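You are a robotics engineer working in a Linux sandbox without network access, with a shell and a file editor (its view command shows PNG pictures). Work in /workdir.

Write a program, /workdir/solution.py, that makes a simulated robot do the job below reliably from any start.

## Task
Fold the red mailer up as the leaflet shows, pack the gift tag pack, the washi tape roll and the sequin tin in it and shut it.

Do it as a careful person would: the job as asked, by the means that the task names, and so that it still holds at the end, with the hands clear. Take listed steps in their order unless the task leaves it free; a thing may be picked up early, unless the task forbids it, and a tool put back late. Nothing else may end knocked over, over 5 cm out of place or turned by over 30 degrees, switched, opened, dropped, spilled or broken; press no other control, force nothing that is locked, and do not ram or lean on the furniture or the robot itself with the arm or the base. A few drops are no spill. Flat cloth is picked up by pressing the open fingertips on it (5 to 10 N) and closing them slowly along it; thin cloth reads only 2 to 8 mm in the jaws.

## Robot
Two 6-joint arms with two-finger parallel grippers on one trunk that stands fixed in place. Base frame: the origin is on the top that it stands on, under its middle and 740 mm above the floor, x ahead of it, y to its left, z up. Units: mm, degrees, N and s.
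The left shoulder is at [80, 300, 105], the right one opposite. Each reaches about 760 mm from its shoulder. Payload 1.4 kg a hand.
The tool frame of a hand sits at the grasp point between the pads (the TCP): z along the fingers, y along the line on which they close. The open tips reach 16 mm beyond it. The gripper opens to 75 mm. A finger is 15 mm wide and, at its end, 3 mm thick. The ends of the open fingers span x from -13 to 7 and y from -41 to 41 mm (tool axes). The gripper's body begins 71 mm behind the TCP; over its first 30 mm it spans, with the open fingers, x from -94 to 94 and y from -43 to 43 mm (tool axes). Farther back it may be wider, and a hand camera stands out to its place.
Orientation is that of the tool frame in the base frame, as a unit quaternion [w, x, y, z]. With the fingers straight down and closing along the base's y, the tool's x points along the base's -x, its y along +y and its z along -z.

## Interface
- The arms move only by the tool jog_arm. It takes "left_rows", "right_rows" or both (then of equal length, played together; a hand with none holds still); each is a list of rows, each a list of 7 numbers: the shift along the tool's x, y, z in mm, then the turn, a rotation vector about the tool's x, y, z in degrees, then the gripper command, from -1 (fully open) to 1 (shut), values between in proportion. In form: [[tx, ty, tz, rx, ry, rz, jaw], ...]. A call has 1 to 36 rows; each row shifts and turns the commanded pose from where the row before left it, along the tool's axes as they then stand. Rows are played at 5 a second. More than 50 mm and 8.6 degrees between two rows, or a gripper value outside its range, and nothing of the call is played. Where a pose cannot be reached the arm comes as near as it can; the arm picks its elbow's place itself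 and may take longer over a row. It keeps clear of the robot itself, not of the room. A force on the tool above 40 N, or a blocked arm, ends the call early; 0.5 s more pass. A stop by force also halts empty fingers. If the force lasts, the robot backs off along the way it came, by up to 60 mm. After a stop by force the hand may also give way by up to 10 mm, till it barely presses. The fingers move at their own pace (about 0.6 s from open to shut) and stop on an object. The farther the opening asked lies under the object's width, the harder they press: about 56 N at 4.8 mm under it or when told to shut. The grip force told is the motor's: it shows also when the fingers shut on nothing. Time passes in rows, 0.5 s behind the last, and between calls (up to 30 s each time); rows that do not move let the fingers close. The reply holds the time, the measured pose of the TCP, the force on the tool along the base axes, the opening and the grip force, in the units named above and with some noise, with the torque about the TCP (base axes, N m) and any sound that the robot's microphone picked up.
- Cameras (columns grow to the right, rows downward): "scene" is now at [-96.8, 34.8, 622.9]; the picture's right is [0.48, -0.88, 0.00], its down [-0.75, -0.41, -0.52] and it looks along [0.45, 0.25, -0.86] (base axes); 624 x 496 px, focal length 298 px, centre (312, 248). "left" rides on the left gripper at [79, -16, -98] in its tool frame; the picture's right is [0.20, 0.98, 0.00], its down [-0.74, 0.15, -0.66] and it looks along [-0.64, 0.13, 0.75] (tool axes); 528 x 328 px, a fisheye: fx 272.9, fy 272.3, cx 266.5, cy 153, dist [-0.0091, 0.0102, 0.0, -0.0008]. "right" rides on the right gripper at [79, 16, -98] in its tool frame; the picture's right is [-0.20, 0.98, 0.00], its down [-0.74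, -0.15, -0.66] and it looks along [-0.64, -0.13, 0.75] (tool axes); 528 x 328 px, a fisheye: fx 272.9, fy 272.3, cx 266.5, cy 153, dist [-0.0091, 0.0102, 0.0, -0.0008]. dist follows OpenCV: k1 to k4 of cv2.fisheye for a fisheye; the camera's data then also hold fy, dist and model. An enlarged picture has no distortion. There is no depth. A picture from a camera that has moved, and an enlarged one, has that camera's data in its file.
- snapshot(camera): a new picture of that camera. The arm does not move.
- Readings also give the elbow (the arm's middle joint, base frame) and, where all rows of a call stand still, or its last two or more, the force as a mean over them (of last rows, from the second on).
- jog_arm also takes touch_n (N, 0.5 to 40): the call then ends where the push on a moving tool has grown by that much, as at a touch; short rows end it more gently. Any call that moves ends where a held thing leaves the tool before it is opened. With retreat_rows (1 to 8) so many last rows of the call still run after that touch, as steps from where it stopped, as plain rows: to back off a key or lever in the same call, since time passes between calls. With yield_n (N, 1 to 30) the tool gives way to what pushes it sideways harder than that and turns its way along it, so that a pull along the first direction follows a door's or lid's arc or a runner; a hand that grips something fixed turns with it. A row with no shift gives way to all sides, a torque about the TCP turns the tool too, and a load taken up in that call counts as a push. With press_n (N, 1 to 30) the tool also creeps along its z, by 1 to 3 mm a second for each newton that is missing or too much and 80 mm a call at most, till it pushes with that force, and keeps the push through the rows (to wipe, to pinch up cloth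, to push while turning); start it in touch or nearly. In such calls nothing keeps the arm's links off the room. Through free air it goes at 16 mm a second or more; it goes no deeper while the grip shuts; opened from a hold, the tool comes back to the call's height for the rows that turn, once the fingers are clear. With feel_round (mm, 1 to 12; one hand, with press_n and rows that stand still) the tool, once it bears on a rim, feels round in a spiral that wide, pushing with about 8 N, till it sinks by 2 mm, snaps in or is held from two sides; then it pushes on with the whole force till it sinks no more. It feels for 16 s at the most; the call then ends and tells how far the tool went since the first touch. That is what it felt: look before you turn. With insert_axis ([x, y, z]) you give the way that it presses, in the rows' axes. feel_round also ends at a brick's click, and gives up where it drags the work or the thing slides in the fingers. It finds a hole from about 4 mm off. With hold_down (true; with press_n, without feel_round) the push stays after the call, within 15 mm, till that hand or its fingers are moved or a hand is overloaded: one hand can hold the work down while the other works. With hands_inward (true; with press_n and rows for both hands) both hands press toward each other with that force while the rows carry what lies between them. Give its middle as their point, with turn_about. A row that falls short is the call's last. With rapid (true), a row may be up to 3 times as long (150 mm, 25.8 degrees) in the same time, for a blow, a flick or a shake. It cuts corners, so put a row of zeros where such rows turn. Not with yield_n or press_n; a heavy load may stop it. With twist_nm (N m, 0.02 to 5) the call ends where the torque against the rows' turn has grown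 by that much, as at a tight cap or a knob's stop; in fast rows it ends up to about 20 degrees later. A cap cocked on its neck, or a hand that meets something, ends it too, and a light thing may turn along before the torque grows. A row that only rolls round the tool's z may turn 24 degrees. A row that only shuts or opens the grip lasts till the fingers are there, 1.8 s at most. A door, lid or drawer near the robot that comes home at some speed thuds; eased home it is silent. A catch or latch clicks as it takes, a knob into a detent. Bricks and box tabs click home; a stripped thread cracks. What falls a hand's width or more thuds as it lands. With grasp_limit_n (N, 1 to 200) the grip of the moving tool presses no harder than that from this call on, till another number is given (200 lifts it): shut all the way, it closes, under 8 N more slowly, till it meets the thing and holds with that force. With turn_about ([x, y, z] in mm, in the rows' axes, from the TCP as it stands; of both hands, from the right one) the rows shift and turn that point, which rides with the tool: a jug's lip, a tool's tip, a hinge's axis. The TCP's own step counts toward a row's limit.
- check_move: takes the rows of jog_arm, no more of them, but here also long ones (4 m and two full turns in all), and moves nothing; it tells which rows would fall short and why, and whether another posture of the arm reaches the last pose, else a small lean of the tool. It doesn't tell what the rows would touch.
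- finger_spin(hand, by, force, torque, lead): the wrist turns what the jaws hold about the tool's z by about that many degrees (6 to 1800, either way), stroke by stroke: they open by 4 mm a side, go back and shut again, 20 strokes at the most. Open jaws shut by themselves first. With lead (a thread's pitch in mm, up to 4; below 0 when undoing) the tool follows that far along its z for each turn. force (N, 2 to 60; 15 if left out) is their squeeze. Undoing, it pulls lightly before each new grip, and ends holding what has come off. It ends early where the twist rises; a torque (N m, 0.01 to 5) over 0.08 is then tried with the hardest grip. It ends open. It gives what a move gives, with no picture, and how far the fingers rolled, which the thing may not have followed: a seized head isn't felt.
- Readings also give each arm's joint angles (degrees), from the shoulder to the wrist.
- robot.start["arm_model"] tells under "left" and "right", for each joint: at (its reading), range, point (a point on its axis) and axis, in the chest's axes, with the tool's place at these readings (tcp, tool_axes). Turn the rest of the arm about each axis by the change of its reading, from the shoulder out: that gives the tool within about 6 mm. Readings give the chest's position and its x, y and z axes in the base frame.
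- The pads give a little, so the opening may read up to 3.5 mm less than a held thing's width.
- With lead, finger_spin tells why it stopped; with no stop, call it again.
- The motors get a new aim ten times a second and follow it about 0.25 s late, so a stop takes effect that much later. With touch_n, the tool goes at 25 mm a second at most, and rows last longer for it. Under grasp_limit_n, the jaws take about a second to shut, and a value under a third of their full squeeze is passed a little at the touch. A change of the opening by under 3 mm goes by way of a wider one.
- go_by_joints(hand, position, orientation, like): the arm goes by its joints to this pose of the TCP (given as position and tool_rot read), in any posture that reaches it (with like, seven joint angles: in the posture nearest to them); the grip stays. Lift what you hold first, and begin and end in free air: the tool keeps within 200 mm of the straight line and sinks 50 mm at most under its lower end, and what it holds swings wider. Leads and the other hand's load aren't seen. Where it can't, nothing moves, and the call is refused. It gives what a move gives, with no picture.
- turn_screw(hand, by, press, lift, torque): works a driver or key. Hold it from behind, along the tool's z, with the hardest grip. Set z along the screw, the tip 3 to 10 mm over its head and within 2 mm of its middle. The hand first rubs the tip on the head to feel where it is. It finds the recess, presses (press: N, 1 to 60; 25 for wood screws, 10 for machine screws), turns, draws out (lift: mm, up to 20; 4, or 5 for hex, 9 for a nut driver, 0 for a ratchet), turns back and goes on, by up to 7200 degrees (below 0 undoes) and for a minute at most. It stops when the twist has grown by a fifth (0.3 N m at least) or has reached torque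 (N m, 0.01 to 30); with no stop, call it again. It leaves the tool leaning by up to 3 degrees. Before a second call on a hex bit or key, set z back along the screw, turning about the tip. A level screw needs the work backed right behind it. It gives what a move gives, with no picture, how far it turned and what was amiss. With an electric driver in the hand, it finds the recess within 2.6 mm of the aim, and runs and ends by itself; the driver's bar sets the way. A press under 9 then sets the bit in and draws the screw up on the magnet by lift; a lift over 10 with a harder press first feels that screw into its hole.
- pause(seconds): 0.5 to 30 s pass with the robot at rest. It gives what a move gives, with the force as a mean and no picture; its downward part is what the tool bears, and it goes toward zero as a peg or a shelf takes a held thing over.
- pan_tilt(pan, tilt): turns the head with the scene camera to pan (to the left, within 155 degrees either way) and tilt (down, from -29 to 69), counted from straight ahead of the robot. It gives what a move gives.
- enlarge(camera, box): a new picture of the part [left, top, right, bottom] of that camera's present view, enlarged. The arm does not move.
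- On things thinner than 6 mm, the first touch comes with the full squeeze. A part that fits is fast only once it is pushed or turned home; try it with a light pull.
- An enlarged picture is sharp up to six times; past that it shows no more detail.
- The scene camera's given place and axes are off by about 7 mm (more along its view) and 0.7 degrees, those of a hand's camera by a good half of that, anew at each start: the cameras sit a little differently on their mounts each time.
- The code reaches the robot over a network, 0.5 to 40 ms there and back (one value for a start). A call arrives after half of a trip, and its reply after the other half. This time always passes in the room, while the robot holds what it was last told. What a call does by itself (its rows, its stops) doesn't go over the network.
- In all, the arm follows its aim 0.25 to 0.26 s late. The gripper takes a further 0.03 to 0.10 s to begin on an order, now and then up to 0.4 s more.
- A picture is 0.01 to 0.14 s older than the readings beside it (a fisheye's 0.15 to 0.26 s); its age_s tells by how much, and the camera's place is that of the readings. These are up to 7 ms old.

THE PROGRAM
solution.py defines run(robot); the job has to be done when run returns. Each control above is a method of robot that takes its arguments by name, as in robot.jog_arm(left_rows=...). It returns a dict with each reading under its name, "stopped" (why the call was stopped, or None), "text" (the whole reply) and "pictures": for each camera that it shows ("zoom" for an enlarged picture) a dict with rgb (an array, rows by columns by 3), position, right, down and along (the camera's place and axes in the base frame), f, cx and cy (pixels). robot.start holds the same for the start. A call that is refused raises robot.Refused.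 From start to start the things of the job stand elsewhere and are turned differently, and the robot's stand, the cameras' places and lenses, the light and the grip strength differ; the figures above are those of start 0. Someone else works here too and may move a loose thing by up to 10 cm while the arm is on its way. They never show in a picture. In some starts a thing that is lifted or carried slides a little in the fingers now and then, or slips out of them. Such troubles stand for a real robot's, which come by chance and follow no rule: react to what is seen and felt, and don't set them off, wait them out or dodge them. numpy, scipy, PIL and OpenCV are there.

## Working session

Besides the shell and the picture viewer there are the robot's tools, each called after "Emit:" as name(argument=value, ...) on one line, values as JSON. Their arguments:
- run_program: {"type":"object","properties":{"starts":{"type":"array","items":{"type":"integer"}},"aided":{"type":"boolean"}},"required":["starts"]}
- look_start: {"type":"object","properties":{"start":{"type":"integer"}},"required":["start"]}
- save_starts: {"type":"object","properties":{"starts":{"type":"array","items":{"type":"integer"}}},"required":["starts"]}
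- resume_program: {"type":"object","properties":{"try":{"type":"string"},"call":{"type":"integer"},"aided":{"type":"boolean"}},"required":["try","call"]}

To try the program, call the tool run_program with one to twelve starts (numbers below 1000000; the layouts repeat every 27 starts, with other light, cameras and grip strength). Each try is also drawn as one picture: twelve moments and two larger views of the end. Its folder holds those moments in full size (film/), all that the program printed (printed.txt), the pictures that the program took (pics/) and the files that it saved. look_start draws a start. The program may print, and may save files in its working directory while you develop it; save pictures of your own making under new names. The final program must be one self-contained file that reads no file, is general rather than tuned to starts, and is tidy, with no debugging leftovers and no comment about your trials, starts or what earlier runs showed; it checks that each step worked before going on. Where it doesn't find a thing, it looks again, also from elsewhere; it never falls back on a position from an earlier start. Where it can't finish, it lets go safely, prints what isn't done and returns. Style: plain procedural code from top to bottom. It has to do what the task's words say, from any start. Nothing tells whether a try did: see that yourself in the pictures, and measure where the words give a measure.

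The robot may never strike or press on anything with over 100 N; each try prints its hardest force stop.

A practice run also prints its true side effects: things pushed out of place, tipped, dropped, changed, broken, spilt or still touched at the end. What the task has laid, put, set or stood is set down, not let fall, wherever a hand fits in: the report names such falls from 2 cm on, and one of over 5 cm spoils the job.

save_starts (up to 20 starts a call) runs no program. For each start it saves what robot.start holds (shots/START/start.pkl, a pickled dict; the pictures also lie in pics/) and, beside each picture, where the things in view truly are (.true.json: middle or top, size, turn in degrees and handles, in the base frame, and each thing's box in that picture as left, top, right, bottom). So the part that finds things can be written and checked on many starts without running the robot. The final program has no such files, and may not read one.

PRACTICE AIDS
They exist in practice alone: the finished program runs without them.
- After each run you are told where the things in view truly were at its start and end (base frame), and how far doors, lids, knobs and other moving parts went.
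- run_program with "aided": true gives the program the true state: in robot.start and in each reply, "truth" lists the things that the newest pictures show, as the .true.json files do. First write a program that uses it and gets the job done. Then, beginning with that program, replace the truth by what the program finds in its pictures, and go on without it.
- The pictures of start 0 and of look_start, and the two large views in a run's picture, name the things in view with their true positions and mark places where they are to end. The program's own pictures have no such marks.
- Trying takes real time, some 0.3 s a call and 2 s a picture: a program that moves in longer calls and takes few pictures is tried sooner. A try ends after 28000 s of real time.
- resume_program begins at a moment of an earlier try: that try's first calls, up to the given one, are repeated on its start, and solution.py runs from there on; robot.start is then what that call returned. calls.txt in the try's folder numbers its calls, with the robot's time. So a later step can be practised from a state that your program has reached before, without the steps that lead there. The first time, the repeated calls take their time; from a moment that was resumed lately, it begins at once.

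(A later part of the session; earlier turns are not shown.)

```bash
cd /workdir && sed -n 400,800p my/ops.py
```

```text
    ey = axes(box)[1]
    return frame(lean(-ey, tilt), tool(hand, over_crease(box, hand, 260, 5), lean(-ey, 55), UP)[:, 0])


def lift_lid(box, hand):
    pad = pad_of(facing_crease(box, hand, 55), UP, 40)
    below = lambda r, z, tilt: pose_at(hand, over_crease(box, hand, r, 0) + z * UP, facing_crease(box, hand, tilt), None, pad)
    swing(hand, *below(258, 40, 58), jaw=jaw_for(40))
    level = np.clip(58 * np.sin(np.radians(box['tuck'])) - 4, 9, 16)
    move(hand, [below(258, level, 60)])
    settle(hand, tries=1)
    st(hand, 'level', pad)
    move(hand, [below(222, level + 2, 62)], step=8)
    st(hand, 'under', pad); expect(0, 'under', lid=8)

    def at(back, lid, tuck):
        p = on({**box, 'back': back, 'lid': lid, 'tuck': tuck}, 'tuck', 15 * SIDE[hand], 280)
        return pose_at(hand, p, facing_crease(box, hand, 90 - back - lid - tuck))

    move(hand, [at(4, 8, 14)], step=12)
    grip(hand, 1, 3)
    st(hand, 'pinched'); expect(0, 'pinched', back=5, lid=15, tuck=6)
    for back, lid, tuck in [(25, 12, 0), (50, 10, -5), (75, 8, -22)]:
        move(hand, [at(back - short, lid, tuck) for short in (14, 7, 0)], step=20)
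        st(hand, 'arc'); expect(0, 'arc', back=back, lid=lid, tuck=tuck)
    move(hand, [at(60, 10, -12), at(48, 10, -5), at(35, 10, 0)], step=20)
    grip(hand, jaw_for(30), 2)
    back_off(hand, 45)
    st(hand, 'off'); expect(0, 'off', back=38, lid=8, tuck=0)


def crease_back(box, hand):
    def at(r, angle, tilt, aside=0, newtons=0):
        R = turn(UP, SIDE[hand] * aside) @ facing_crease(box, hand, tilt)
        return pose_at(hand, over_crease(box, hand, r, angle), R, newtons * fold({**box, 'back': angle})['back'][0][:, 2])

    move(hand, [at(280, 20, 62, 5), at(265, 12, 66, 10), at(215, 13, 70, 15)], step=25, jaw=1)
    st(hand, 'low'); expect(0, 'low', back=25, lid=0)
    move(hand, [at(205, 35, 78, 20), at(195, 54, 80, 20)], step=20)
    st(hand, 'lifted'); expect(0, 'lifted', back=54)
    move(hand, [at(140, 54, 80, 20), at(90, 52, 76, 18), at(54, 50, 70, 12)], step=15)
    st(hand, 'down'); expect(0, 'down', back=52)
    for angle, tilt, newtons in [(70, 64, 5), (90, 60, 5), (115, 55, 6), (135, 48, 7), (147, 42, 9), (159, 37, 14)]:
        move(hand, [at(48, angle, tilt, 0, newtons)], step=8)
        st(hand, 'over'); expect(0, 'over', back=angle, lid=5)
    wait(8); st(hand, 'dwell')
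    move(hand, [at(52, 115, 52), at(55, 85, 58), at(75, 55, 60), at(140, 30, 55)], step=15)
    st(hand, 'free'); expect(0, 'free', back=80)


def inside(box, x, y, z):
    return on(box, 'floor', x, y, z)


def finger_room(p, R, other):
    at, yaw = S['seen'][other]
    fingers = np.array([p + side * R[:, 1] + along * unit(R[:, 0] * [-1, -1, 0]) for side in (40, -40) for along in (-20, -6, 8)])
    offset = abs((fingers - at) @ turn(UP, yaw or 0))[:, :2]
    return np.linalg.norm(offset, axis=1).min() - 25 if yaw is None else np.linalg.norm(np.maximum(offset - [40, 25], 0), axis=1).min()


def grasp_for(hand, p, yaw, tilt):
    out, mailer = unit((p - BASE[hand]) * [1, 1, 0]), rim_points(S['box'])
    ways = [turn(UP, a) @ out for a in range(-90, 91, 15)] if yaw is None else [turn(UP, yaw + a)[:, 0] for a in (0, 180)]

    def merit(R):
        P = pose_at(hand, p, R)[0]
        gaps = [finger_room(p, R, other) - 8 for other in S['seen'] if yaw is None]
        for Q in (P, P - 85 * R[:, 2]):
            gaps += [room(hand, Q, R), (cdist(Q + HULL[hand] @ R.T, mailer).min() - 25) / 3]
        return min(6, *gaps) + 2 * R[:, 2] @ out

    return max((frame(lean(d, t), -d) for d in ways for t in (tilt, tilt - 10, tilt - 20)), key=merit)


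def swing_wide(hand, P, R, jaw):
    mailer, (P0, R0), out = rim_points(S['box']), S['cmd'][hand], np.array([0, 70. * SIDE[hand], 20])
    paths = [joint_path(hand, P, R)]
    for via in [(P0 + out, R0), (P + out, R), home(hand)]:
        paths.append(joint_path(hand, *via) + joint_path(hand, P, R, via))
    gap = lambda path: min(min(cdist(p + HULL[hand] @ Q.T, mailer).min(), 35 + min(0, ik(hand, p, Q)[1])) for p, Q in path[:-1] or path)
    play({hand: max(paths, key=lambda path: gap(path) - len(path) / 10)}, {hand: jaw})


def hover(hand, name, p, yaw, tilt):
    for _ in range(4):
        R = grasp_for(hand, p, yaw, tilt)
        swing_wide(hand, *pose_at(hand, p - 85 * R[:, 2], R), -1)
        wait(0.5)
        view, before = snap(hand), p
        S['seen'].update(items_around(view, p, {**S['seen'], name: (p, yaw)}))
        keep('hover', hand, view, name=name)
        if name not in S['seen']:
            break
        p, yaw = S['seen'].pop(name)
        R = grasp_for(hand, p, yaw, tilt)
        if np.linalg.norm(p - before) < 15 and R[:, 0] @ S['cmd'][hand][1][:, 0] > 0.9:
            return p, R, yaw
    raise Setback(f'the {name} is not under the hand')


def holding(hand):
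    width = S['last'][hand + '_width']
    if not 38 < width < 58 and not DRY:
        raise Setback('nothing in the fingers')
    return width


def pick(hand, p, R):
    move(hand, [pose_at(hand, p + 22 * UP, R)])
    settle(hand, tries=1)
    move(hand, [pose_at(hand, p - 4 * UP, R)], step=7)
    say('down', tip_of(hand), force(hand))
    if tip_of(hand)[2] > p[2] + 11:
        raise Setback('a finger came down on something')
    move(hand, [pose_at(hand, np.r_[p[:2], tip_of(hand)[2] + 3], R)])
    grip(hand, 1, 5, grasp_limit_n=20)
    say('gripped', tip_of(hand), S['last'][hand + '_width'])
    holding(hand)
    S['load', hand] = True
    move(hand, [pose_at(hand, p + 32 * UP, R)], step=15)


def placing(box, hand, x, y, z, tilt):
    ey = axes(box)[1]
    return pose_at(hand, inside(box, -SIDE[hand] * x, y, z), frame(lean(ey, tilt), -ey))


def place(box, hand, x, y, tilt):
    at = lambda x, y, z, more=0: placing(box, hand, x, y, z, tilt + more)
    over = min(y, 0) - 25
    swing_wide(hand, *at(190, over, 42), 1)
    holding(hand); expect(0, 'beside')
    move(hand, [at(175, over, 95), at(x, over, 95)])
    expect(0, 'above')
    move(hand, [at(x, y - 5, 75, 4)])
    settle(hand, tries=1)
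    holding(hand); expect(0, 'above')
    move(hand, [at(x, y, 28)], step=15)
    settle(hand, tries=1); st(hand, 'low')
    move(hand, [at(x, y, 15)], step=6)
    y, tilt = y + 15, tilt + 5
    move(hand, [at(x, y, 15), at(x, y, 5), at(x, y, 5)], step=4)
    st(hand, 'down')
    del S['load', hand]
    grip(hand, jaw_for(S['last'][hand + '_width'] + 11 if S['last'][hand + '_width'] > 38 else 60), grasp_limit_n=200)
    expect(0, 'open')
    move(hand, [at(x, y, 30), at(x, y - 3, 52)], step=10)


def set_aside(box, hand, name):
    spots = [inside(box, -SIDE[hand] * x, y, 3) for x, y in [(215, 20), (160, 20), (165, -60)]]
    p = max(spots, key=lambda p: min([110, 70 + obstacle_gap(p[None]), *(np.linalg.norm(p - at) for at, _ in S['seen'].values())]))
    R = placing(box, hand, 0, 0, 0, 27)[1]
    swing(hand, *pose_at(hand, p + 40 * UP, R))
    holding(hand)
    move(hand, [pose_at(hand, p - 2 * UP, R)], step=7)
    del S['load', hand]
    grip(hand, -1, grasp_limit_n=200)
    move(hand, [pose_at(hand, p + 50 * UP, R)])
    S['seen'][name] = p, None


def nudge(box, hand, y, tilt):
    at = lambda x, z: placing(box, hand, x, y, z, tilt)
    move(hand, [at(-20, 50)], step=10, jaw=1)
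    settle(hand, tries=1)
    move(hand, [at(-20, 15)], step=8)
    st(hand, 'before'); expect(0, 'before')
    move(hand, [at(19, 15)], step=6)
    settle(hand, tries=1)
    st(hand, 'nudged'); expect(0, 'nudged')
    move(hand, [at(8, 16), at(8, 52)], step=10)


def withdraw(box, hand):
    P, R = S['cmd'][hand]
    ex, ey = axes(box)
    P = P + 25 * UP - 8 * ey
    out = P + 25 * UP - (20 + max(0, (P - inside(box, 0, 0, 0)) @ ey)) * ey
    move(hand, [(P, R), (out, R), (out - SIDE[hand] * 190 * ex, R)])


def hold_box(box, hand, goal):
    ex, ey = axes(box)
    m = -SIDE[hand]
    p = inside(box, 45 * m, -63, 42)
    R = tool(hand, p, lean(-m * ex, 32), ey)
    swing(hand, *pose_at(hand, inside(box, 220 * m, -85, 105), R), jaw=jaw_for(50))
    move(hand, [pose_at(hand, inside(box, 80 * m, -68, 100), R)])
    move(hand, [pose_at(hand, p, R)], step=15)
    settle(hand, tries=1)
    grip(hand, 1, grasp_limit_n=200)
    S['held', hand] = p, R
    bring(box, hand, goal)


def bring(box, hand, goal):
    p, R = inside(goal, -45 * SIDE[hand], -63, 42), turn(UP, goal['yaw'] - box['yaw']) @ S['held', hand][1]
    move(hand, [pose_at(hand, p + 2 * UP, R)], step=15)
    settle(hand, tries=1)
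    move(hand, [pose_at(hand, p, R, -8 * UP)] * 2, step=10)
    S['held', hand] = p, R
    st(hand, 'held'); expect(0, 'held', **goal)


def wing_spot(box, hand, angle, r, off=0):
    m = -SIDE[hand]
    return on({**box, ('wing', m): angle}, ('wing', m), m * (87 + r), 192, -off)


def bend_wings(box):
    ex = axes(box)[0]
    now = {h: box.get(('wing', -SIDE[h]), 0) for h in BASE}

    def at(hand, angle, r=30):
        R = turn(UP, SIDE[hand] * angle) @ frame(lean(SIDE[hand] * ex, 55), -UP)
        return pose_at(hand, wing_spot(box, hand, angle, r, -1.5), R)

    play({h: joint_path(h, *at(h, now[h], 100)) for h in BASE}, dict.fromkeys(BASE, jaw_for(56)))
    both(lambda h: at(h, now[h]), step=20)
    settle_both()
    st('left', 'astride'); expect(0, 'astride')
    both(*[S['cmd'].get] * 4, jaw=1, grasp_limit_n=25)
    st('left', 'pinched'); st('right', '')
    for goal in (dict(left=122, right=35), dict(left=56, right=122), dict(left=58, right=58)):
        both(*[lambda h, t=t: at(h, now[h] + t * (goal[h] - now[h])) for t in np.linspace(0, 1, 11)[1:]], step=15)
        now = goal
        st('left', 'bent'); st('right', ''); expect(0, 'bent', wing_m=now['left'], wing_p=now['right'])
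    both(*[S['cmd'].get] * 2, jaw=jaw_for(40), grasp_limit_n=200)
    both(lambda h: at(h, now[h], 85), lambda h: at(h, 20, 125))
    st('left', 'free'); expect(0, 'free')


def crease_wings(box):
    ex, ey = axes(box)
    R = {h: frame(lean(SIDE[h] * ex, 72), -UP) for h in BASE}
    start = {h: box.get(('wing', -SIDE[h]), 0) for h in BASE}

    def at(hand, angle, r, gap, newtons=0, off=0):
        return pose_at(hand, wing_spot(box, hand, angle, r) - off * SIDE[hand] * ex, R[hand], newtons * SIDE[hand] * ex, pad_of(R[hand], ey, gap))

    tips = lambda tag, gap: [st(h, tag, pad_of(R[h], ey, gap)) for h in BASE]
    play({h: joint_path(h, *at(h, start[h], 38, 62, 0, 45)) for h in BASE}, dict.fromkeys(BASE, jaw_for(62)))
    both(lambda h: at(h, start[h], 38, 62, 0, 16), step=15)
    settle_both()
    tips('by', 62); expect(0, 'by')
    for angles in [(75, 90), (100, 112)]:
        both(*[lambda h, a=a: at(h, a, 38, 62, 3) for a in angles], step=6)
        tips('pushed', 62); expect(0, 'pushed', wing_m=angles[-1], wing_p=angles[-1])
    for angle, gap in [(130, 42), (146, 30), (162, 18)]:
        both(*[lambda h: at(h, angle, 41, gap, 3)] * 3, step=6, jaw=jaw_for(gap), grasp_limit_n=14)
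        tips('over', gap); expect(0, 'over', wing_m=angle, wing_p=angle)
    wait(4); tips('4s', gap)
    for angle, r, gap in [(150, 40, 24), (136, 38, 31), (118, 34, 35)]:
        both(*[lambda h: at(h, angle, r, gap)] * 2, step=6, jaw=jaw_for(gap), grasp_limit_n=200)
        tips('easing', gap)
    both(lambda h: at(h, 90, 30, gap), lambda h: at(h, 90, 30, gap, 0, 14), step=5)
    tips('eased', gap)
    for gap in (50, 66):
        both(*[lambda h: at(h, 90, gap - 5, gap, 0, 14)] * 2, jaw=jaw_for(gap))
    both(lambda h: at(h, 90, gap - 5, gap, 0, 70), step=20)
    tips('free', gap); expect(0, 'free', wing_m=92, wing_p=92)


def fold_tuck(box, hand):
    m = -SIDE[hand]
    ex, ey = axes(box)
    p = on(box, 'tuck', 55 * m, 278)
    R = frame(lean(-m * ex, 66), -UP)

    def at(lid, tuck, F=None):
        shape = {**box, 'lid': lid, 'tuck': tuck}
        return pose_at(hand, on(shape, 'tuck', 55 * m, 278), turn(ex, box['back'] + lid + tuck - 90) @ R, F)

    reach(hand, p, R, jaw_for(60), 60)
    move(hand, [pose_at(hand, p, R)], step=15)
    settle(hand, tries=1)
    grip(hand, 1)
    st(hand, 'pinched'); expect(0, 'pinched')
    for group in [[(-4, 15), (-8, 30), (-12, 50)], [(-16, 70), (-20, 90), (-22, 104)]]:
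        move(hand, [at(*a) for a in group], step=10)
        st(hand, 'tuck'); expect(0, 'tuck', lid=group[-1][0], tuck=group[-1][1])
    wait(5); st(hand, '5s')
    move(hand, [at(-12, 80), at(0, 52)], step=12)
    grip(hand, jaw_for(40)); back_off(hand, 60)
    st(hand, 'free'); expect(0, 'free', lid=0, tuck=50)


def pointing(way, azimuth, tilt, roll):
    d = turn(UP, azimuth) @ way
    return frame(lean(d, tilt), turn(lean(d, tilt), roll) @ -d)


def back_stop(box, hand):
    ex, ey = axes(box)
    m = -SIDE[hand]
    R = pointing(-m * ex, 35 * m, 63, 50 * m)
    at = lambda x, y, z, F=None: pose_at(hand, inside(box, m * x, y, z), R, F)
    swing(hand, *at(115, 105, 55), jaw=1)
    expect(0, 'beside')
    move(hand, [at(46, 84, 38)])
    settle(hand, tries=1)
    move(hand, [at(46, 63 + 38 * np.cos(np.radians(box['back'])), 38)], step=6)
    st(hand, 'behind'); expect(0, 'behind')


def shut(box, hand):
    s = SIDE[hand]
    ex, ey = axes(box)
    leant = lambda tilt, aside: turn(ex, tilt) @ frame(lean(s * ex, aside), -s * ex)

    x, y, _ = inside(box, 0, 38 * np.cos(np.radians(box['back'])), 0)
    square = {**box, 'x': x, 'y': y, 'back': 90}

    def astride(lid, tuck, tilt, aside, widest):
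        shape, R = {**(box if lid < 8 else square), 'lid': lid, 'tuck': tuck}, leant(tilt, aside)
        p, n = on(shape, 'tuck', 40 * s, 283 if lid < 30 else 287 if tuck < 100 else 284, -2), fold(shape)['lid'][0][:, 2]
        gap = min(widest, (on(shape, 'lid', 0, 200, 0) - p) @ n / (turn(ex, tilt) @ ey @ n))
        return pose_at(hand, p, R, fold(shape)['tuck'][0][:, 2], pad_of(R, ey, widest if tuck < 100 else gap)), widest if tuck < 100 else gap

    def on_lid(lid, tilt, gap, newtons, off=0):
        R = leant(tilt, 10)
        return pose_at(hand, on({**square, 'lid': lid}, 'lid', 35 * s, 208, -off), R, -newtons * UP, pad_of(R, -ey, gap))

    ajar = box.get('lid', 0)
    (P, R), gap = astride(ajar, box['tuck'], 12, np.clip(42 - 0.4 * ajar, 24, 42), 60)
    swing(hand, P + 25 * UP - 125 * s * ex, R, jaw=jaw_for(gap))
    move(hand, [(P + 25 * UP, R), (P + 12 * UP, R)])
    settle(hand, tries=1)
    st(hand, 'over'); expect(0, 'over')
    for lid, tuck, *hold in [(10, 66, 10, 38, 60), (24, 70, 8, 32, 60), (38, 72, 10, 26, 60), (38, 95, 10, 24, 52), (38, 122, 10, 22, 60),
                             (50, 124, 21, 14, 60), (61, 124, 30, 10, 60)]:
        if lid < min(ajar, 38):
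            continue
        pose, gap = astride(max(lid, ajar), tuck, *hold)
        move(hand, [pose, pose], step=5, jaw=jaw_for(gap))
        if lid in (24, 50):
            settle(hand, tries=1)
        st(hand, 'lower', pad_of(pose[1], ey, gap)); expect(0, 'lower', back=90, lid=max(lid, ajar), tuck=tuck)
        if tuck == 72 and measured(hand)[0][2] > pose[0][2] + 14:
            raise Setback('the finger missed the tuck flap')
    for lid, tilt, gap in [(70, 30, 40), (74, 12, 43), (79, 0, 57), (84, -4, 72)]:
        move(hand, [on_lid(lid, tilt, gap, 3)] * 2, step=5, jaw=jaw_for(gap))
        st(hand, 'enter', pad_of(R, -ey, gap)); expect(0, 'enter', lid=lid, tuck=98)
    move(hand, [on_lid(91, -4, gap, 10)], step=5)
    st(hand, 'shut', pad_of(R, -ey, gap)); expect(0, 'shut', lid=90, tuck=90)
    wait(2)
    move(hand, [on_lid(90, -4, gap, 0), on_lid(90, 0, gap, 0, 35)], step=10)
    st(hand, 'off')


def press_home(box, hand):
    ex, ey = axes(box)
    R = turn(ex, 35) @ frame(lean(SIDE[hand] * ex, 10), -SIDE[hand] * ex)
    at = lambda y, z, F=None: pose_at(hand, inside(box, 40 * SIDE[hand], y, z), R, F)
    swing(hand, *at(-92, 105), jaw=1)
    move(hand, [at(-92, 48)], step=20)
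    settle(hand, tries=1)
    move(hand, [at(-65, 48)], step=6)
    stop = S['cmd'][OTHER[hand]]
    play({hand: [at(-63, 48, n * ey) for n in (2, 4, 6, 6)], OTHER[hand]: [pose_at(OTHER[hand], *stop, -n * ey, 0 * TIP) for n in (1, 2, 4, 4)]})
    st(hand, 'squared'); expect(0, 'squared')
    play({hand: dense(S['cmd'][hand], [at(-68, 48), at(-88, 48), at(-88, 95)], 15), OTHER[hand]: [stop]})
    press(hand, inside(box, 30 * SIDE[hand], -40, 70), R, 10)
    st(hand, 'pressed'); expect(0, 'pressed')
    unpress(hand, 55)
```

```bash
cd /workdir && cat my/main2.py
```

```text
BENCH = dict(x=275, y=0, yaw=270)
ITEMS = {'gift tag pack': (20, -2, 30), 'washi tape roll': (-19, 24, 40), 'sequin tin': (-34, -22, 18)}
LID_STATES = dict(lid=90, tuck=90, back=90), dict(lid=50, tuck=65), dict(lid=20, tuck=55)
POSTURES = {'back': ([(13, 338, 103, -7, 152, -91), (11, 301, 56, -17, 142, -97), (12, 334, 45, -13, 146, -95), (10, 274, 70, -19, 137, -99)],
                     [(-11, -80, 84, 0, 167, 66), (-11, -25, 26, 0, 167, 66), (-24, -90, 90, 0, 180, 0)]),
            'wall': ([(-262, -1, 22, -93, 93, -50), (-287, -1, 39, -93, 93, -50), (-93, 104, 44, -91, 91, -52), (-203, 82, 67, -93, 93, -50),
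                      (-202, -82, 69, 0, 126, 0), (-149, -59, 36, 0, 126, 0), (-154, -82, 34, 0, 126, 0)], [(66, -85, 70, 173, 0, -50)])}
DIPS = 0, -1.5, 1.5
TABLE = (-120, -750), (600, 750)


def attempts(what, count=3):
    yield from range(count)
    raise Unfinished(what)


def tried(step, *args):
    try:
        step(*args)
        return True
    except Setback as setback:
        print('setback:', setback); say('SETBACK', step.__name__, setback)
        clear_hands()
        return False


def go_home(*hands):
    play({h: joint_path(h, *home(h)) for h in hands or BASE})
    for hand in hands or BASE:
        settle(hand, 25, 2)


def clear_hands():
    for hand in sorted(BASE, key=lambda h: ('held', h) in S):
        if np.linalg.norm(S['cmd'][hand][0] - home(hand)[0]) > 25:
            for step in (unload, set_down, part_fingers, back_off, leave):
                with suppress(Setback):
                    step(hand)


def look(*outcomes):
    before = S['box']
    priors = [{**before, **outcome} for outcome in (*outcomes, {})]
    spread = dict(x=8, y=8, yaw=3, **{wall: 3 for wall in ('front', 'back') if before.get(wall, 0) > 10})
    if any(('held', hand) in S for hand in BASE):
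        spread.pop('front', None)
    spread.update({k: np.clip(abs(v - before.get(k, 0)) / 3, 6, 15) for outcome in outcomes for k, v in outcome.items()})
    for wide in (0, 1):
        view = close_up(np.vstack([rim_points(prior) for prior in priors]), 25 + 25 * wide)
        box = best_fit(view, priors, spread)
        if misfit(view, box) < 700:
            break
        spin = (priors[0]['yaw'] - before['yaw'] + 180) % 360 - 180
        on_the_way = lambda t: dict(yaw=before['yaw'] + t * spin, **{k: before[k] + t * (priors[0][k] - before[k]) for k in 'xy'})
        priors = [box] + [{**prior, **on_the_way(t)} for prior in (priors[0], before) for t in (0, 0.33, 0.67, 1)]
        spread = {**{k: 2 * v for k, v in spread.items()}, 'x': 35, 'y': 35, 'yaw': 15}
    S['box'] = {**box, 'yaw': (box['yaw'] + 30) % 360 - 30}
    looked(view, S['box'], misfit(view, box), wide)
    if misfit(view, box) > 5400:
        raise Unfinished('make out how the mailer lies')
    return S['box']


def look_across(hand, *outcomes):
    box, way = S['box'], SIDE[hand] * turn(UP, 20 * SIDE[hand]) @ axes(S['box'])[0]
    swing(hand, *pose_at(hand, inside(box, 0, 10, 150) - 200 * way, frame(lean(way, 43), -way)), jaw=-1)
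    wait(0.5)
    view = snap(hand)
    S['box'] = best_fit(view, [{**box, **outcome} for outcome in (*outcomes, {})], dict(x=3, y=3, yaw=1.5, back=3, lid=10, tuck=10))
    looked(view, S['box'], 0, 0, hand)
    return 181 - angle('back') - angle('lid')


def angle(panel):
    return S['box'].get(panel, 0)


def ease_at(box, task, hand):
    B, mirror = turn(UP, box['yaw']), np.array([SIDE[hand], 1, 1])
    poses = [(h, np.array(posture)) for h, postures in zip((hand, OTHER[hand]), POSTURES[task]) for posture in postures]
    return min(leeway(h, [box['x'], box['y'], 0] + B @ (mirror * p[:3]), B @ (mirror[:, None] * rotation(p[3:]) * mirror[[1, 0, 2]])) for h, p in poses)


def crowding(box):
    points = rim_points(box)
    x, y, z = points.T
    robot = np.minimum(np.hypot(x + 0.3 * z, y) - 25, np.hypot(x - 60, abs(y) - 300) - 50)[z > 10]
    return 0.7 * max(0, 12 - obstacle_gap(points)) + 1.5 * max(0, 10 - robot.min(initial=10))


def roomy(wanted, ease=lambda box: 0, turns=0, span=(6, 8)):
    placed = lambda d: {k: wanted[k] + v for k, v in zip(('x', 'y', 'yaw'), d)}
    least, best = np.inf, np.zeros(3)
    for step, counts in [(20, (*span, turns)), (6, (2, 2, min(turns, 2)))]:
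        offsets = best + step * np.array([*product(*(range(-n, n + 1) for n in counts))]) / [1, 1, 4]
        for detour, d in sorted(((0.04 * np.linalg.norm(d * [1, 1, 4]), d) for d in offsets), key=lambda pair: pair[0]):
            cost = detour + (crowding({**S['box'], **placed(d)}) if detour < least else 0)
            cost += 3 * max(0, -ease(placed(d))) if cost < least else 0
            if cost < least:
                least, best = cost, d
            if cost < 4 and not detour:
                return {**placed(d), 'cost': cost}
    say('ROOMY', show(wanted), best, '%.0f' % least)
    return {**placed(best), 'cost': least}


def route_to(goal):
    box = S['box']
    placed = lambda stop: dict(zip(('x', 'y', 'yaw'), stop))
    start = np.array([box['x'], box['y'], box['yaw']])
    way = np.array([goal['x'] - box['x'], goal['y'] - box['y'], (goal['yaw'] - box['yaw'] + 180) % 360 - 180])
    offsets = np.array([*product(range(-60, 61, 10), range(-75, 76, 15), [0])])
    routes, costs = start[None, None], np.zeros(1)
    for t in np.linspace(0, 1, 11)[1:]:
        stops = start + t * way + (offsets if t < 1 else np.zeros((1, 3)))
        total = costs[:, None] + 0.004 * cdist(routes[:, -1], stops) ** 2
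        routes = np.concatenate([routes[total.argmin(0)], stops[:, None]], 1)
        costs = total.min(0) + [crowding({**box, 'front': 85, **placed(stop)}) for stop in stops]
    return [placed(stop) for stop in routes[0]]


def note_obstacles():
    S['leaflet'], S['board'] = locate_leaflet(head(15, 62)), locate_board(S['scene']); say('board', S['board'] and S['board'][::2])


def front_flipper(box):
    edge = inside(box, 0, -125, 0)
    options = [(hand, near_end(box, hand, x)) for hand in nearest_first(edge) if SIDE[hand] * edge[1] > -130 for x in (30, -15)]
    return max(((min(2, flip_grasp(hand, box, 'front', x, 52, (0, 12, -12))[0]), hand, x) for hand, x in options), key=lambda option: option[0])


def flipping_ease(box):
    return min(front_flipper(box)[0] - 2, (box['x'] - 190) / 5, (135 - box['y']) / 5)


def find_blank():
    for pan, tilt in [(15, 62), (-25, 62), (50, 60), (0, 45)]:
        score, box = locate_blank(head(pan, tilt))
        if score > 0.45:
            S['box'], quality = fit_edges(close_up(rim_points(box), 12), box, dict(x=30, y=30, yaw=15), (16, 10, 6, 3))
            say('blank', show(S['box']), '%.2f %.2f' % (score, quality), 'true', ts())
            return S['box']
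    raise Unfinished('find the mailer')


def centre_blank():
    for _ in range(5):
        box = find_blank()
        middle = 175 + 60 * axes(box)[0][1]
        goal = roomy(dict(x=np.clip(box['x'] + 10, middle - 15, middle + 20), y=10, yaw=box['yaw']), flipping_ease)
        if lies_at(goal, 40) or goal['cost'] > 15:
            return
        tried(slide, box, goal); expect(0, 'slid', **goal)
        go_home()
    find_blank()


def calibrate():
    for _ in attempts('match the cameras to the arms', 2):
        scene = close_up(rim_points(S['box']), 12)
        pictures = {hand: [] for hand in BASE}
        for hand, m in SIDE.items():
            for x, y, z, azimuth, tilt, roll in VIEWPOINTS:
                swing(hand, *pose_at(hand, [x, m * y, z], pointing(np.array([1., 0, 0]), m * azimuth, tilt, m * roll)), jaw=-1)
                wait(0.5)
                pictures[hand].append(snap(hand))
            go_home(hand)
        solved = solve_errors(S['box'], scene, pictures)
        if solved:
            break
        find_blank()
    S['box'], S['error'] = solved
    for hand in BASE:
        sync(hand)
    set_gauge(S['box']); say(S['error'])
    note_obstacles()


def make_room(first):
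    box = S['box']
    goals = {degrees: roomy(pivoted(box, degrees), flipping_ease) for degrees in (0, 48, -48)}
    degrees = min(goals, key=lambda d: goals[d]['cost'] + abs(d) / (6 if first else 3))
    if degrees:
        tried(shove, box, degrees)
    elif not lies_at(goals[0], 8):
        tried(slide, box, goals[0]); expect(0, 'slid', **goals[0])
    go_home()
    look(pivoted(box, degrees) if degrees else pose_of(goals[0]))


def raise_front():
    for attempt in attempts('raise the front wall', 10):
        if angle('front') > 17:
            return
        ease, hand, x = front_flipper(S['box'])
        if (ease < 0 or S['box']['x'] < 165) and attempt < 5:
            make_room(attempt == 0)
        else:
            tried(flip, hand, S['box'], 'front', x, 52, 4 + DIPS[attempt % 3], min(18 + attempt, 24))
            go_home()
            look({'front': 35})


def pose_of(box):
    return {k: box[k] for k in ('x', 'y', 'yaw')}


def lies_at(goal, mm=25, degrees=12):
    box = S['box']
    return np.hypot(box['x'] - goal['x'], box['y'] - goal['y']) < mm and abs((box['yaw'] - goal['yaw'] + 180) % 360 - 180) < degrees


def best_carry(hand, goal):
    route = route_to(goal)
    return max((carry_grasp(h, S['box'], route) for h in (hand, OTHER[hand])), key=lambda option: min(option[0], 110))


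def turn_blank(hand, goal):
    for _ in attempts('turn the blank', 5):
        if lies_at(goal, 28, 9):
            return
        raise_front()
        _, carrier, R, route = best_carry(hand, goal); say('carry', carrier, round(_, 1), show(route[-1]))
        if tried(carry, carrier, S['box'], R, route):
            leave(carrier)
        look({**pose_of(route[-1]), 'front': 42})


def raise_back(hand):
    for attempt in attempts('raise the back wall', 8):
        if angle('back') > 79:
            return
        if angle('back') < 15:
            tried(flip, hand, S['box'], 'tuck', 25 * SIDE[hand], 40, 5 + DIPS[attempt % 3], min(12 + 3 * attempt, 24))
            go_home()
            if look({'tuck': 15})['tuck'] < 3:
                continue
        tried(bend_back, hand, OTHER[hand])
        S['box'].update(lid=0, tuck=0)
        look({'back': 86, 'lid': 0, ('back ear', 1): -10, ('back ear', -1): -10}, {'back': 35})


def bend_back(hand, holder):
    pin_floor(S['box'], holder)
    box = look()
    if angle('back') < 15:
        lift_lid(box, hand)
        box = look({'back': 30, 'lid': 4, 'tuck': 0})
    else:
        swing(hand, *pose_at(hand, over_crease(box, hand, 290, 25), facing_crease(box, hand, 60)), jaw=1)
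    if angle('back') > 15:
        crease_back(box, hand)
    go_home(hand)
    unpress(holder, 15)
    back_off(holder, 80)
    go_home(holder)


def steady_front(hand):
    if ('held', hand) in S:
        return
    goal = pose_of(roomy(BENCH, lambda box: ease_at(box, 'wall', OTHER[hand]), 4))
    for _ in attempts('take hold of the front wall'):
        if tried(hold_wall, S['box'], hand, goal):
            S['box']['front'] = 83
            look(goal)
            if pinching(hand) and lies_at(goal):
                return
            let_go(hand)
        look({**goal, 'front': 45})


def turn_in_ear(hand, wall):
    ear = wall + ' ear', -SIDE[hand]
    for _ in attempts(f'fold a {wall} ear in'):
        if angle(ear) > 70:
            S['box'][ear] = 90
            return
        steady_front(OTHER[hand])
        tried(fold_ear, S['box'], hand, wall)
        look({ear: 97} if wall == 'front' else {ear: 88, 'back': angle('back') - 8})


def build_side(hand):
    box = S['box']
    (roll_side if angle(('outer', -SIDE[hand])) < 15 else catch_side)(box, hand)
    comb_side(box, hand)
    lock_side(box, hand)
    leave(hand)
    let_go(OTHER[hand])


def erect_side(hand):
    side = [(name, -SIDE[hand]) for name in ('outer', 'top', 'inner')]
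    for attempt in attempts('lock a side wall', 4):
        steady_front(OTHER[hand])
        if angle('back') < 86:
            tried(square_back, S['box'], hand, 30 if attempt else 5)
            look({'back': 86})
        steady_front(OTHER[hand])
        tried(build_side, hand)
        sprung = [dict(zip(side, (48, 45, inner)), front=85 if angle(('outer', SIDE[hand])) else 55) for inner in (64, 0)]
        look(dict(zip(side, (90, 90, 90)), front=85, back=88), *sprung)
        if angle(side[0]) > 75:
            S['box'].update(zip(side, (90, 90, 90)))
            return


def spot_items(view):
    for name in S['to pack']:
        score, *place = locate_item(view, name, *TABLE)
        say('spot', name, '%.2f' % score, *place, true_item(name))
        if score > 0.5:
            S['seen'][name] = place


def search(name):
    if name not in S['seen']:
        go_home()
        spot_items(snap('scene'))
    for x, y in [*S['spots'], (220, 470), (220, -470), (70, 580), (70, -580)]:
        hand = 'left' if y > 0 else 'right'
        out = np.array([x, y, 0]) - BASE[hand]
        p = BASE[hand] + unit(out) * np.clip(np.linalg.norm(out), 230, 340) + 150 * UP
        if name not in S['seen']:
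            for roll in (90, -90):
                swing(hand, *pose_at(hand, p, leaning(hand, p, 5, roll)), jaw=-1)
                wait(0.5)
                spot_items(snap(hand))
            go_home(hand)
    return S['seen'].pop(name, None)


def in_box(p):
    return (abs((p - inside(S['box'], 0, 0, 0)) @ turn(UP, S['box']['yaw']))[:2] < [90, 60]).all()


def seen_in_box(name, view, likeness):
    centre = inside(S['box'], 0, 0, 0)[:2]
    score, p, _ = locate_item(view, name, centre - 90, centre + 90, 19); say('INBOX', name, '%.2f' % score, p, true_item(name))
    return score > likeness and in_box(p) or DRY


def packed(name):
    if seen_in_box(name, close_up(rim_points(S['box']), 25), 0.38):
        return True
    swing_wide('left', *pose_at('left', inside(S['box'], -35, -30, 115), frame(-UP, -axes(S['box'])[0])), -1)
    wait(0.5)
    view = snap('left'); expect(0, 'peek')
    leave('left')
    return seen_in_box(name, view, 0.55)


def fetch(hand, name, p, yaw):
    x, y, tilt = ITEMS[name]
    p, R, yaw = hover(hand, name, p, yaw, min(tilt, 32))
    for other in [other for other in S['seen'] if yaw is not None and finger_room(p, R, other) < 7]:
        pick(hand, *hover(hand, other, *S['seen'].pop(other), 30)[:2])
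        set_aside(S['box'], hand, other)
        p, R, yaw = hover(hand, name, *S['seen'].pop(name, (p, yaw)), min(tilt, 32))
    pick(hand, p, R)
    box = look()
    place(box, hand, x, y, tilt)
    if yaw is not None:
        nudge(box, hand, y + 12, tilt + 3)
    withdraw(box, hand)


def pack(name):
    released = False
    for _ in attempts(f'pack the {name}', 5):
        place = search(name)
        if in_box(place[0]) if place else released:
            return
        if place:
            released = tried(fetch, S.setdefault('packer', 'left' if place[0][1] > 0 else 'right'), name, *place)
        look(); item_log(name)
        if packed(name):
            return


def recentre():
    box = S['box']
    hand = 'left' if box['y'] < 0 else 'right'
    if abs(box['y']) > 24 or not lies_at(BENCH, 50, 8):
        if tried(hold_box, box, hand, BENCH):
            let_go(hand)
        look(BENCH)


def fold_wings():
    wings = [('wing', m) for m in (1, -1)]
    for _ in attempts('fold the lid wings', 4):
        recentre()
        if min(map(angle, wings)) < 42:
            tried(bend_wings, S['box'])
            look({'lid': 0, **dict.fromkeys(wings, 58)})
        if min(map(angle, wings)) > 42:
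            tried(crease_wings, S['box'])
            go_home()
            look({'lid': 0, **dict.fromkeys(wings, 93)})
        if min(map(angle, wings)) > 84:
            S['box'].update(dict.fromkeys(wings, 93))
            return


def bend_tuck():
    for goal in [dict(x=285, y=-15, yaw=270)]:
        hold_box(S['box'], 'right', goal)
        fold_tuck(look(goal), 'left')
    go_home('left')
    goal = dict(x=268, y=-10, yaw=252)
    bring(look({'tuck': 52, 'back': 85}), 'right', goal)
    let_go('right')


def lid_opening():
    look(*LID_STATES)
    return look_across('left', *LID_STATES)


def close_lid():
    back_stop(S['box'], 'right')
    look()
    opening = look_across('left')
    if opening > 16:
        shut(S['box'], 'left')
        go_home('left')
        opening = lid_opening()
    if opening <= 16:
        press_home(S['box'], 'left')
    go_home('left')
    back_off('right', 90)
    go_home('right')


def room_to_work():
    S['seen'], S['to pack'], S['box'] = {}, list(ITEMS), BENCH
    spot_items(prepare(S['robot'].start['pictures']['scene'], 'scene'))
    S['spots'] = [p[:2] for p, _ in S['seen'].values()]
    note_obstacles()
    return any(sideways_spot(hand)['cost'] < 25 for hand in BASE)


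def survey():
    go_home()
    centre_blank()
    calibrate()
    mark('calibrated')


def sideways_spot(turner):
    return roomy(dict(x=272, y=97 * SIDE[turner], yaw=90 + 95 * SIDE[turner]), lambda box: ease_at(box, 'back', OTHER[turner]) - 2, 3)


def front_up():
    raise_front()
    spots = {hand: sideways_spot(hand) for hand in BASE}
    stops = {hand: len(best_carry(hand, spots[hand])[3]) for hand in BASE}; say('carry', stops)
    S['turner'] = hand = min(BASE, key=lambda h: spots[h]['cost'] - 3 * stops[h] + 10 * (SIDE[h] * axes(S['box'])[0][0] > 0))
    turn_blank(hand, spots[hand]); mark('sideways')


def back_up():
    hand = S['turner']
    raise_back(OTHER[hand])
    turn_blank(hand, roomy(dict(x=285, y=55 * SIDE[hand], yaw=90 + 138 * SIDE[hand])))
    turn_blank(hand, roomy(dict(x=280, y=0, yaw=270))); mark('benched')


def ears():
    for hand in BASE:
        if ('held', hand) in S:
            go_home(OTHER[hand])
            let_go(hand)
            look({'front': 50})
        turn_in_ear(hand, 'front')
        turn_in_ear(hand, 'back')
    mark('ears')


def side1(): erect_side('right'); mark('side1')
def side2(): erect_side('left'); mark('erected')


def packing():
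    for name in ITEMS:
        pack(name)
        S['to pack'].remove(name)
    go_home(); mark('packed')


def wings():
    fold_wings()
    for _ in attempts('fold the tuck flap'):
        recentre()
        tried(bend_tuck)
        if look(dict(x=268, y=-10, yaw=252, tuck=52))['tuck'] > 35:
            break
    mark('folded')


def close():
    for _ in attempts('shut the lid', 5):
        tried(close_lid)
        opening = lid_opening()
        go_home()
        if opening < 5:
            return


ALL = STAGES = 'survey front_up back_up ears side1 side2 packing wings close'


def job():
    for stage in (STAGES if STATE else ALL).split(): globals()[stage]()


def run(robot):
    begin(robot)
    if not STATE and not room_to_work():
        print('NOT DONE no room'); say('NOT DONE no room'); dump()
        return
    try:
        job()
        print('done')
    except (Setback, Unfinished) as e:
        print('NOT DONE', e); say('NOT DONE', e)
        clear_hands()
    finally:
        dump()
```

```bash
cd /workdir && for s in 3 7 8; do (python3 my/dry.py $s 2>&1 | tail -3); done
```

```text
!! ['play', 'swing', 'reach', 'hold_wall'] right sweeps ('top', 1) 12 row 18
done
calls 371 rows 2447
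!! line swing_wide:1348<place:1398<fetch:1998 right clearance 17
done
calls 382 rows 2447
!! ['play', 'swing', 'reach', 'hold_wall'] right sweeps ('top', 1) 11 row 20
done
calls 382 rows 2454
```

Emit:
run_program(starts=[61,88,89,71,72,73,74,75,76,77,78,79], aided=true)

```text
start 61: the program ran to its end; ended at 1015 s after 550 calls; force stops 0; side effects: none; picture: runs/087_start61/film.png
truly, at the start (base frame, mm): red mailer middle [127.0, 131.0, 2.0], turned -86.0 degrees; gift tag pack middle [245.0, -294.0, 14.0], turned 92.0 degrees; red mailer inside top [131.0, 131.0, 3.0], turned -86.0 degrees; washi tape roll middle [335.0, -295.0, 14.0], turned 89.0 degrees; sequin tin middle [425.0, -296.0, 14.0], turned 89.0 degrees; small kit board middle [335.0, -295.0, 3.0], turned 89.0 degrees; red mailer left lid wing middle [306.0, 255.0, 2.0], turned to 0.0 degrees (shut 90.0, open 0.0); red mailer tuck flap middle [401.0, 150.0, 2.0], turned to -0.0 degrees (shut 90.0, open 0.0); red mailer lid middle [313.0, 144.0, 2.0], turned to -0.0 degrees (shut 90.0, open 0.0); red mailer left back ear middle [211.0, 260.0, 2.0], turned to 0.0 degrees (shut 90.0, open 0.0); mailer leaflet middle [573.0, 134.0, 133.0], turned -99.0 degrees; red mailer back wall middle [221.0, 138.0, 2.0], turned to -0.0 degrees (shut 90.0, open 0.0); red mailer right lid wing middle [321.0, 33.0, 2.0], turned to 0.0 degrees (shut 90.0, open 0.0); red mailer left outer wall middle [118.0, 262.0, 2.0], turned to 0.0 degrees (shut 90.0, open 0.0); red mailer left wall top middle [115.0, 298.0, 2.0], turned to 0.0 degrees (shut 90.0, open 0.0); red mailer left inner wall middle [113.0, 333.0, 2.0], turned to 0.0 degrees (shut 90.0, open 0.0)
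truly, at the end (base frame, mm): red mailer middle [261.0, -10.0, 2.0], turned -108.0 degrees; red mailer inside top [264.0, -11.0, 3.0], turned -108.0 degrees; small kit board middle [340.0, -297.0, 3.0], turned 90.0 degrees; red mailer right wall top middle [231.0, -100.0, 67.0], turned to 85.5 degrees (shut 90.0, open 0.0); red mailer right outer wall middle [230.0, -104.0, 34.0], turned to 89.6 degrees (shut 90.0, open 0.0); red mailer right inner wall middle [232.0, -97.0, 35.0], turned to 93.8 degrees (shut 90.0, open 0.0); red mailer right lid wing middle [234.0, -92.0, 40.0], turned to 91.5 degrees (shut 90.0, open 0.0); red mailer left wall top middle [290.0, 81.0, 67.0], turned to 83.9 degrees (shut 90.0, open 0.0); red mailer left outer wall middle [291.0, 84.0, 34.0], turned to 89.6 degrees (shut 90.0, open 0.0); red mailer left inner wall middle [289.0, 77.0, 35.0], turned to 95.5 degrees (shut 90.0, open 0.0); red mailer left lid wing middle [288.0, 72.0, 40.0], turned to 91.7 degrees (shut 90.0, open 0.0); red mailer back wall middle [318.0, -29.0, 34.0], turned to 91.2 degrees (shut 90.0, open 0.0); red mailer lid middle [261.0, -10.0, 64.0], turned to 91.0 degrees (shut 90.0, open 0.0); red mailer front wall middle [202.0, 9.0, 34.0], turned to 88.7 degrees (shut 90.0, open 0.0); red mailer tuck flap middle [205.0, 8.0, 33.0], turned to 88.6 degrees (shut 90.0, open 0.0); mailer leaflet middle [596.0, 136.0, 133.0], turned -94.0 degrees
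truly, parts that move: red mailer left lid wing turns from 90 (shut) to 0 (open) degrees: 0 at the start, 0 to 162.2 on the way, 91.7 at the end; red mailer tuck flap turns from 90 (shut) to 0 (open) degrees: -0 at the start, -18.1 to 130.5 on the way, 88.6 at the end; red mailer lid turns from 90 (shut) to 0 (open) degrees: -0 at the start, -19.1 to 91.1 on the way, 91 at the end; red mailer left back ear turns from 90 (shut) to 0 (open) degrees: 0 at the start, -27.9 to 146.5 on the way, 89.5 at the end; red mailer back wall turns from 90 (shut) to 0 (open) degrees: -0 at the start, -0.3 to 147 on the way, 91.2 at the end; red mailer right lid wing turns from 90 (shut) to 0 (open) degrees: 0 at the start, -1 to 162.1 on the way, 91.5 at the end; red mailer left outer wall turns from 90 (shut) to 0 (open) degrees: 0 at the start, -0.1 to 90.5 on the way, 89.6 at the end; red mailer left wall top turns from 90 (shut) to 0 (open) degrees: 0 at the start, 0 to 97.8 on the way, 83.9 at the end
setback: the gift tag pack is not under the hand
done

start 88: the program ran to its end; ended at 1045 s after 564 calls; force stops 0; side effects: none; picture: runs/087_start88/film.png
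truly, at the start (base frame, mm): red mailer middle [127.0, 131.0, 2.0], turned -86.0 degrees; gift tag pack middle [245.0, -294.0, 14.0], turned 92.0 degrees; red mailer inside top [131.0, 131.0, 3.0], turned -86.0 degrees; washi tape roll middle [335.0, -295.0, 14.0], turned 89.0 degrees; sequin tin middle [425.0, -296.0, 14.0], turned 89.0 degrees; small kit board middle [335.0, -295.0, 3.0], turned 89.0 degrees; red mailer left lid wing middle [306.0, 255.0, 2.0], turned to 0.0 degrees (shut 90.0, open 0.0); red mailer tuck flap middle [401.0, 150.0, 2.0], turned to -0.0 degrees (shut 90.0, open 0.0); red mailer lid middle [313.0, 144.0, 2.0], turned to -0.0 degrees (shut 90.0, open 0.0); red mailer left back ear middle [211.0, 260.0, 2.0], turned to 0.0 degrees (shut 90.0, open 0.0); mailer leaflet middle [573.0, 134.0, 133.0], turned -99.0 degrees; red mailer back wall middle [221.0, 138.0, 2.0], turned to -0.0 degrees (shut 90.0, open 0.0); red mailer right lid wing middle [321.0, 33.0, 2.0], turned to 0.0 degrees (shut 90.0, open 0.0); red mailer left outer wall middle [118.0, 262.0, 2.0], turned to 0.0 degrees (shut 90.0, open 0.0); red mailer left wall top middle [115.0, 298.0, 2.0], turned to 0.0 degrees (shut 90.0, open 0.0); red mailer left inner wall middle [113.0, 333.0, 2.0], turned to 0.0 degrees (shut 90.0, open 0.0)
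truly, at the end (base frame, mm): red mailer middle [260.0, -14.0, 2.0], turned -112.0 degrees; red mailer inside top [263.0, -16.0, 3.0], turned -112.0 degrees; small kit board middle [340.0, -299.0, 3.0], turned 91.0 degrees; red mailer right wall top middle [225.0, -103.0, 67.0], turned to 86.8 degrees (shut 90.0, open 0.0); red mailer right outer wall middle [223.0, -106.0, 34.0], turned to 89.6 degrees (shut 90.0, open 0.0); red mailer right inner wall middle [226.0, -99.0, 35.0], turned to 92.5 degrees (shut 90.0, open 0.0); red mailer right lid wing middle [229.0, -94.0, 40.0], turned to 93.4 degrees (shut 90.0, open 0.0); red mailer left wall top middle [295.0, 74.0, 67.0], turned to 89.7 degrees (shut 90.0, open 0.0); red mailer left outer wall middle [296.0, 77.0, 34.0], turned to 89.6 degrees (shut 90.0, open 0.0); red mailer right front ear middle [192.0, -90.0, 34.0], turned to 89.6 degrees (shut 90.0, open 0.0); red mailer left inner wall middle [293.0, 71.0, 35.0], turned to 89.7 degrees (shut 90.0, open 0.0); red mailer left lid wing middle [291.0, 65.0, 40.0], turned to 93.8 degrees (shut 90.0, open 0.0); red mailer back wall middle [316.0, -37.0, 34.0], turned to 91.2 degrees (shut 90.0, open 0.0); red mailer lid middle [260.0, -14.0, 64.0], turned to 91.0 degrees (shut 90.0, open 0.0); red mailer front wall middle [202.0, 8.0, 34.0], turned to 88.4 degrees (shut 90.0, open 0.0); red mailer tuck flap middle [205.0, 7.0, 33.0], turned to 88.6 degrees (shut 90.0, open 0.0)
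truly, parts that move: red mailer left lid wing turns from 90 (shut) to 0 (open) degrees: 0 at the start, -0.5 to 163 on the way, 93.8 at the end; red mailer tuck flap turns from 90 (shut) to 0 (open) degrees: -0 at the start, -17.4 to 126.6 on the way, 88.6 at the end; red mailer lid turns from 90 (shut) to 0 (open) degrees: -0 at the start, -15.8 to 91.1 on the way, 91 at the end; red mailer left back ear turns from 90 (shut) to 0 (open) degrees: 0 at the start, -46.6 to 154.2 on the way, 89.6 at the end; red mailer back wall turns from 90 (shut) to 0 (open) degrees: -0 at the start, -0.3 to 151.6 on the way, 91.2 at the end; red mailer right lid wing turns from 90 (shut) to 0 (open) degrees: 0 at the start, 0 to 161.7 on the way, 93.4 at the end; red mailer left outer wall turns from 90 (shut) to 0 (open) degrees: 0 at the start, 0 to 90.5 on the way, 89.6 at the end; red mailer left wall top turns from 90 (shut) to 0 (open) degrees: 0 at the start, 0 to 99.1 on the way, 89.7 at the end
done

start 89: the program ran to its end; ended at 628 s after 317 calls; force stops 1, the hardest at 40 N; side effects: none; picture: runs/087_start89/film.png
truly, at the start (base frame, mm): red mailer middle [148.0, 90.0, 2.0], turned -77.0 degrees; gift tag pack middle [390.0, -248.0, 14.0], turned -66.0 degrees; red mailer inside top [152.0, 91.0, 3.0], turned -77.0 degrees; washi tape roll middle [306.0, -280.0, 14.0], turned -69.0 degrees; sequin tin middle [222.0, -312.0, 14.0], turned -69.0 degrees; small kit board middle [306.0, -280.0, 3.0], turned -69.0 degrees; red mailer left lid wing middle [306.0, 240.0, 2.0], turned to 0.0 degrees (shut 90.0, open 0.0); red mailer tuck flap middle [417.0, 152.0, 2.0], turned to -0.0 degrees (shut 90.0, open 0.0); red mailer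 lid middle [330.0, 132.0, 2.0], turned to -0.0 degrees (shut 90.0, open 0.0); red mailer left back ear middle [211.0, 230.0, 2.0], turned to 0.0 degrees (shut 90.0, open 0.0); mailer leaflet middle [568.0, 105.0, 133.0], turned -105.0 degrees; red mailer back wall middle [240.0, 111.0, 2.0], turned to -0.0 degrees (shut 90.0, open 0.0); red mailer right lid wing middle [356.0, 24.0, 2.0], turned to 0.0 degrees (shut 90.0, open 0.0); red mailer right inner wall middle [194.0, -107.0, 2.0], turned to 0.0 degrees (shut 90.0, open 0.0); red mailer left outer wall middle [119.0, 218.0, 2.0], turned to 0.0 degrees (shut 90.0, open 0.0); red mailer left wall top middle [111.0, 253.0, 2.0], turned to 0.0 degrees (shut 90.0, open 0.0)
truly, at the end (base frame, mm): red mailer middle [282.0, 27.0, 2.0], turned -92.0 degrees; gift tag pack middle [393.0, -256.0, 14.0], turned -62.0 degrees; red mailer inside top [286.0, 27.0, 3.0], turned -92.0 degrees; washi tape roll middle [311.0, -294.0, 14.0], turned -65.0 degrees; sequin tin middle [229.0, -330.0, 14.0], turned -65.0 degrees; small kit board middle [312.0, -295.0, 3.0], turned -65.0 degrees; red mailer left inner wall middle [288.0, 229.0, 2.0], turned to -0.0 degrees (shut 90.0, open 0.0); red mailer left wall top middle [287.0, 194.0, 2.0], turned to -0.0 degrees (shut 90.0, open 0.0); red mailer right inner wall middle [275.0, -175.0, 2.0], turned to -0.0 degrees (shut 90.0, open 0.0); red mailer left outer wall middle [286.0, 158.0, 2.0], turned to 0.3 degrees (shut 90.0, open 0.0); red mailer left lid wing middle [379.0, 135.0, 122.0], turned to 0.1 degrees (shut 90.0, open 0.0); red mailer left back ear middle [323.0, 121.0, 36.0], turned to 88.0 degrees (shut 90.0, open 0.0); red mailer left front ear middle [222.0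, 120.0, 43.0], turned to 98.0 degrees (shut 90.0, open 0.0); red mailer right wall top middle [277.0, -140.0, 2.0], turned to -0.0 degrees (shut 90.0, open 0.0); red mailer right outer wall middle [278.0, -104.0, 2.0], turned to 0.4 degrees (shut 90.0, open 0.0); red mailer right back ear middle [358.0, -94.0, 30.0], turned to -32.1 degrees (shut 90.0, open 0.0)
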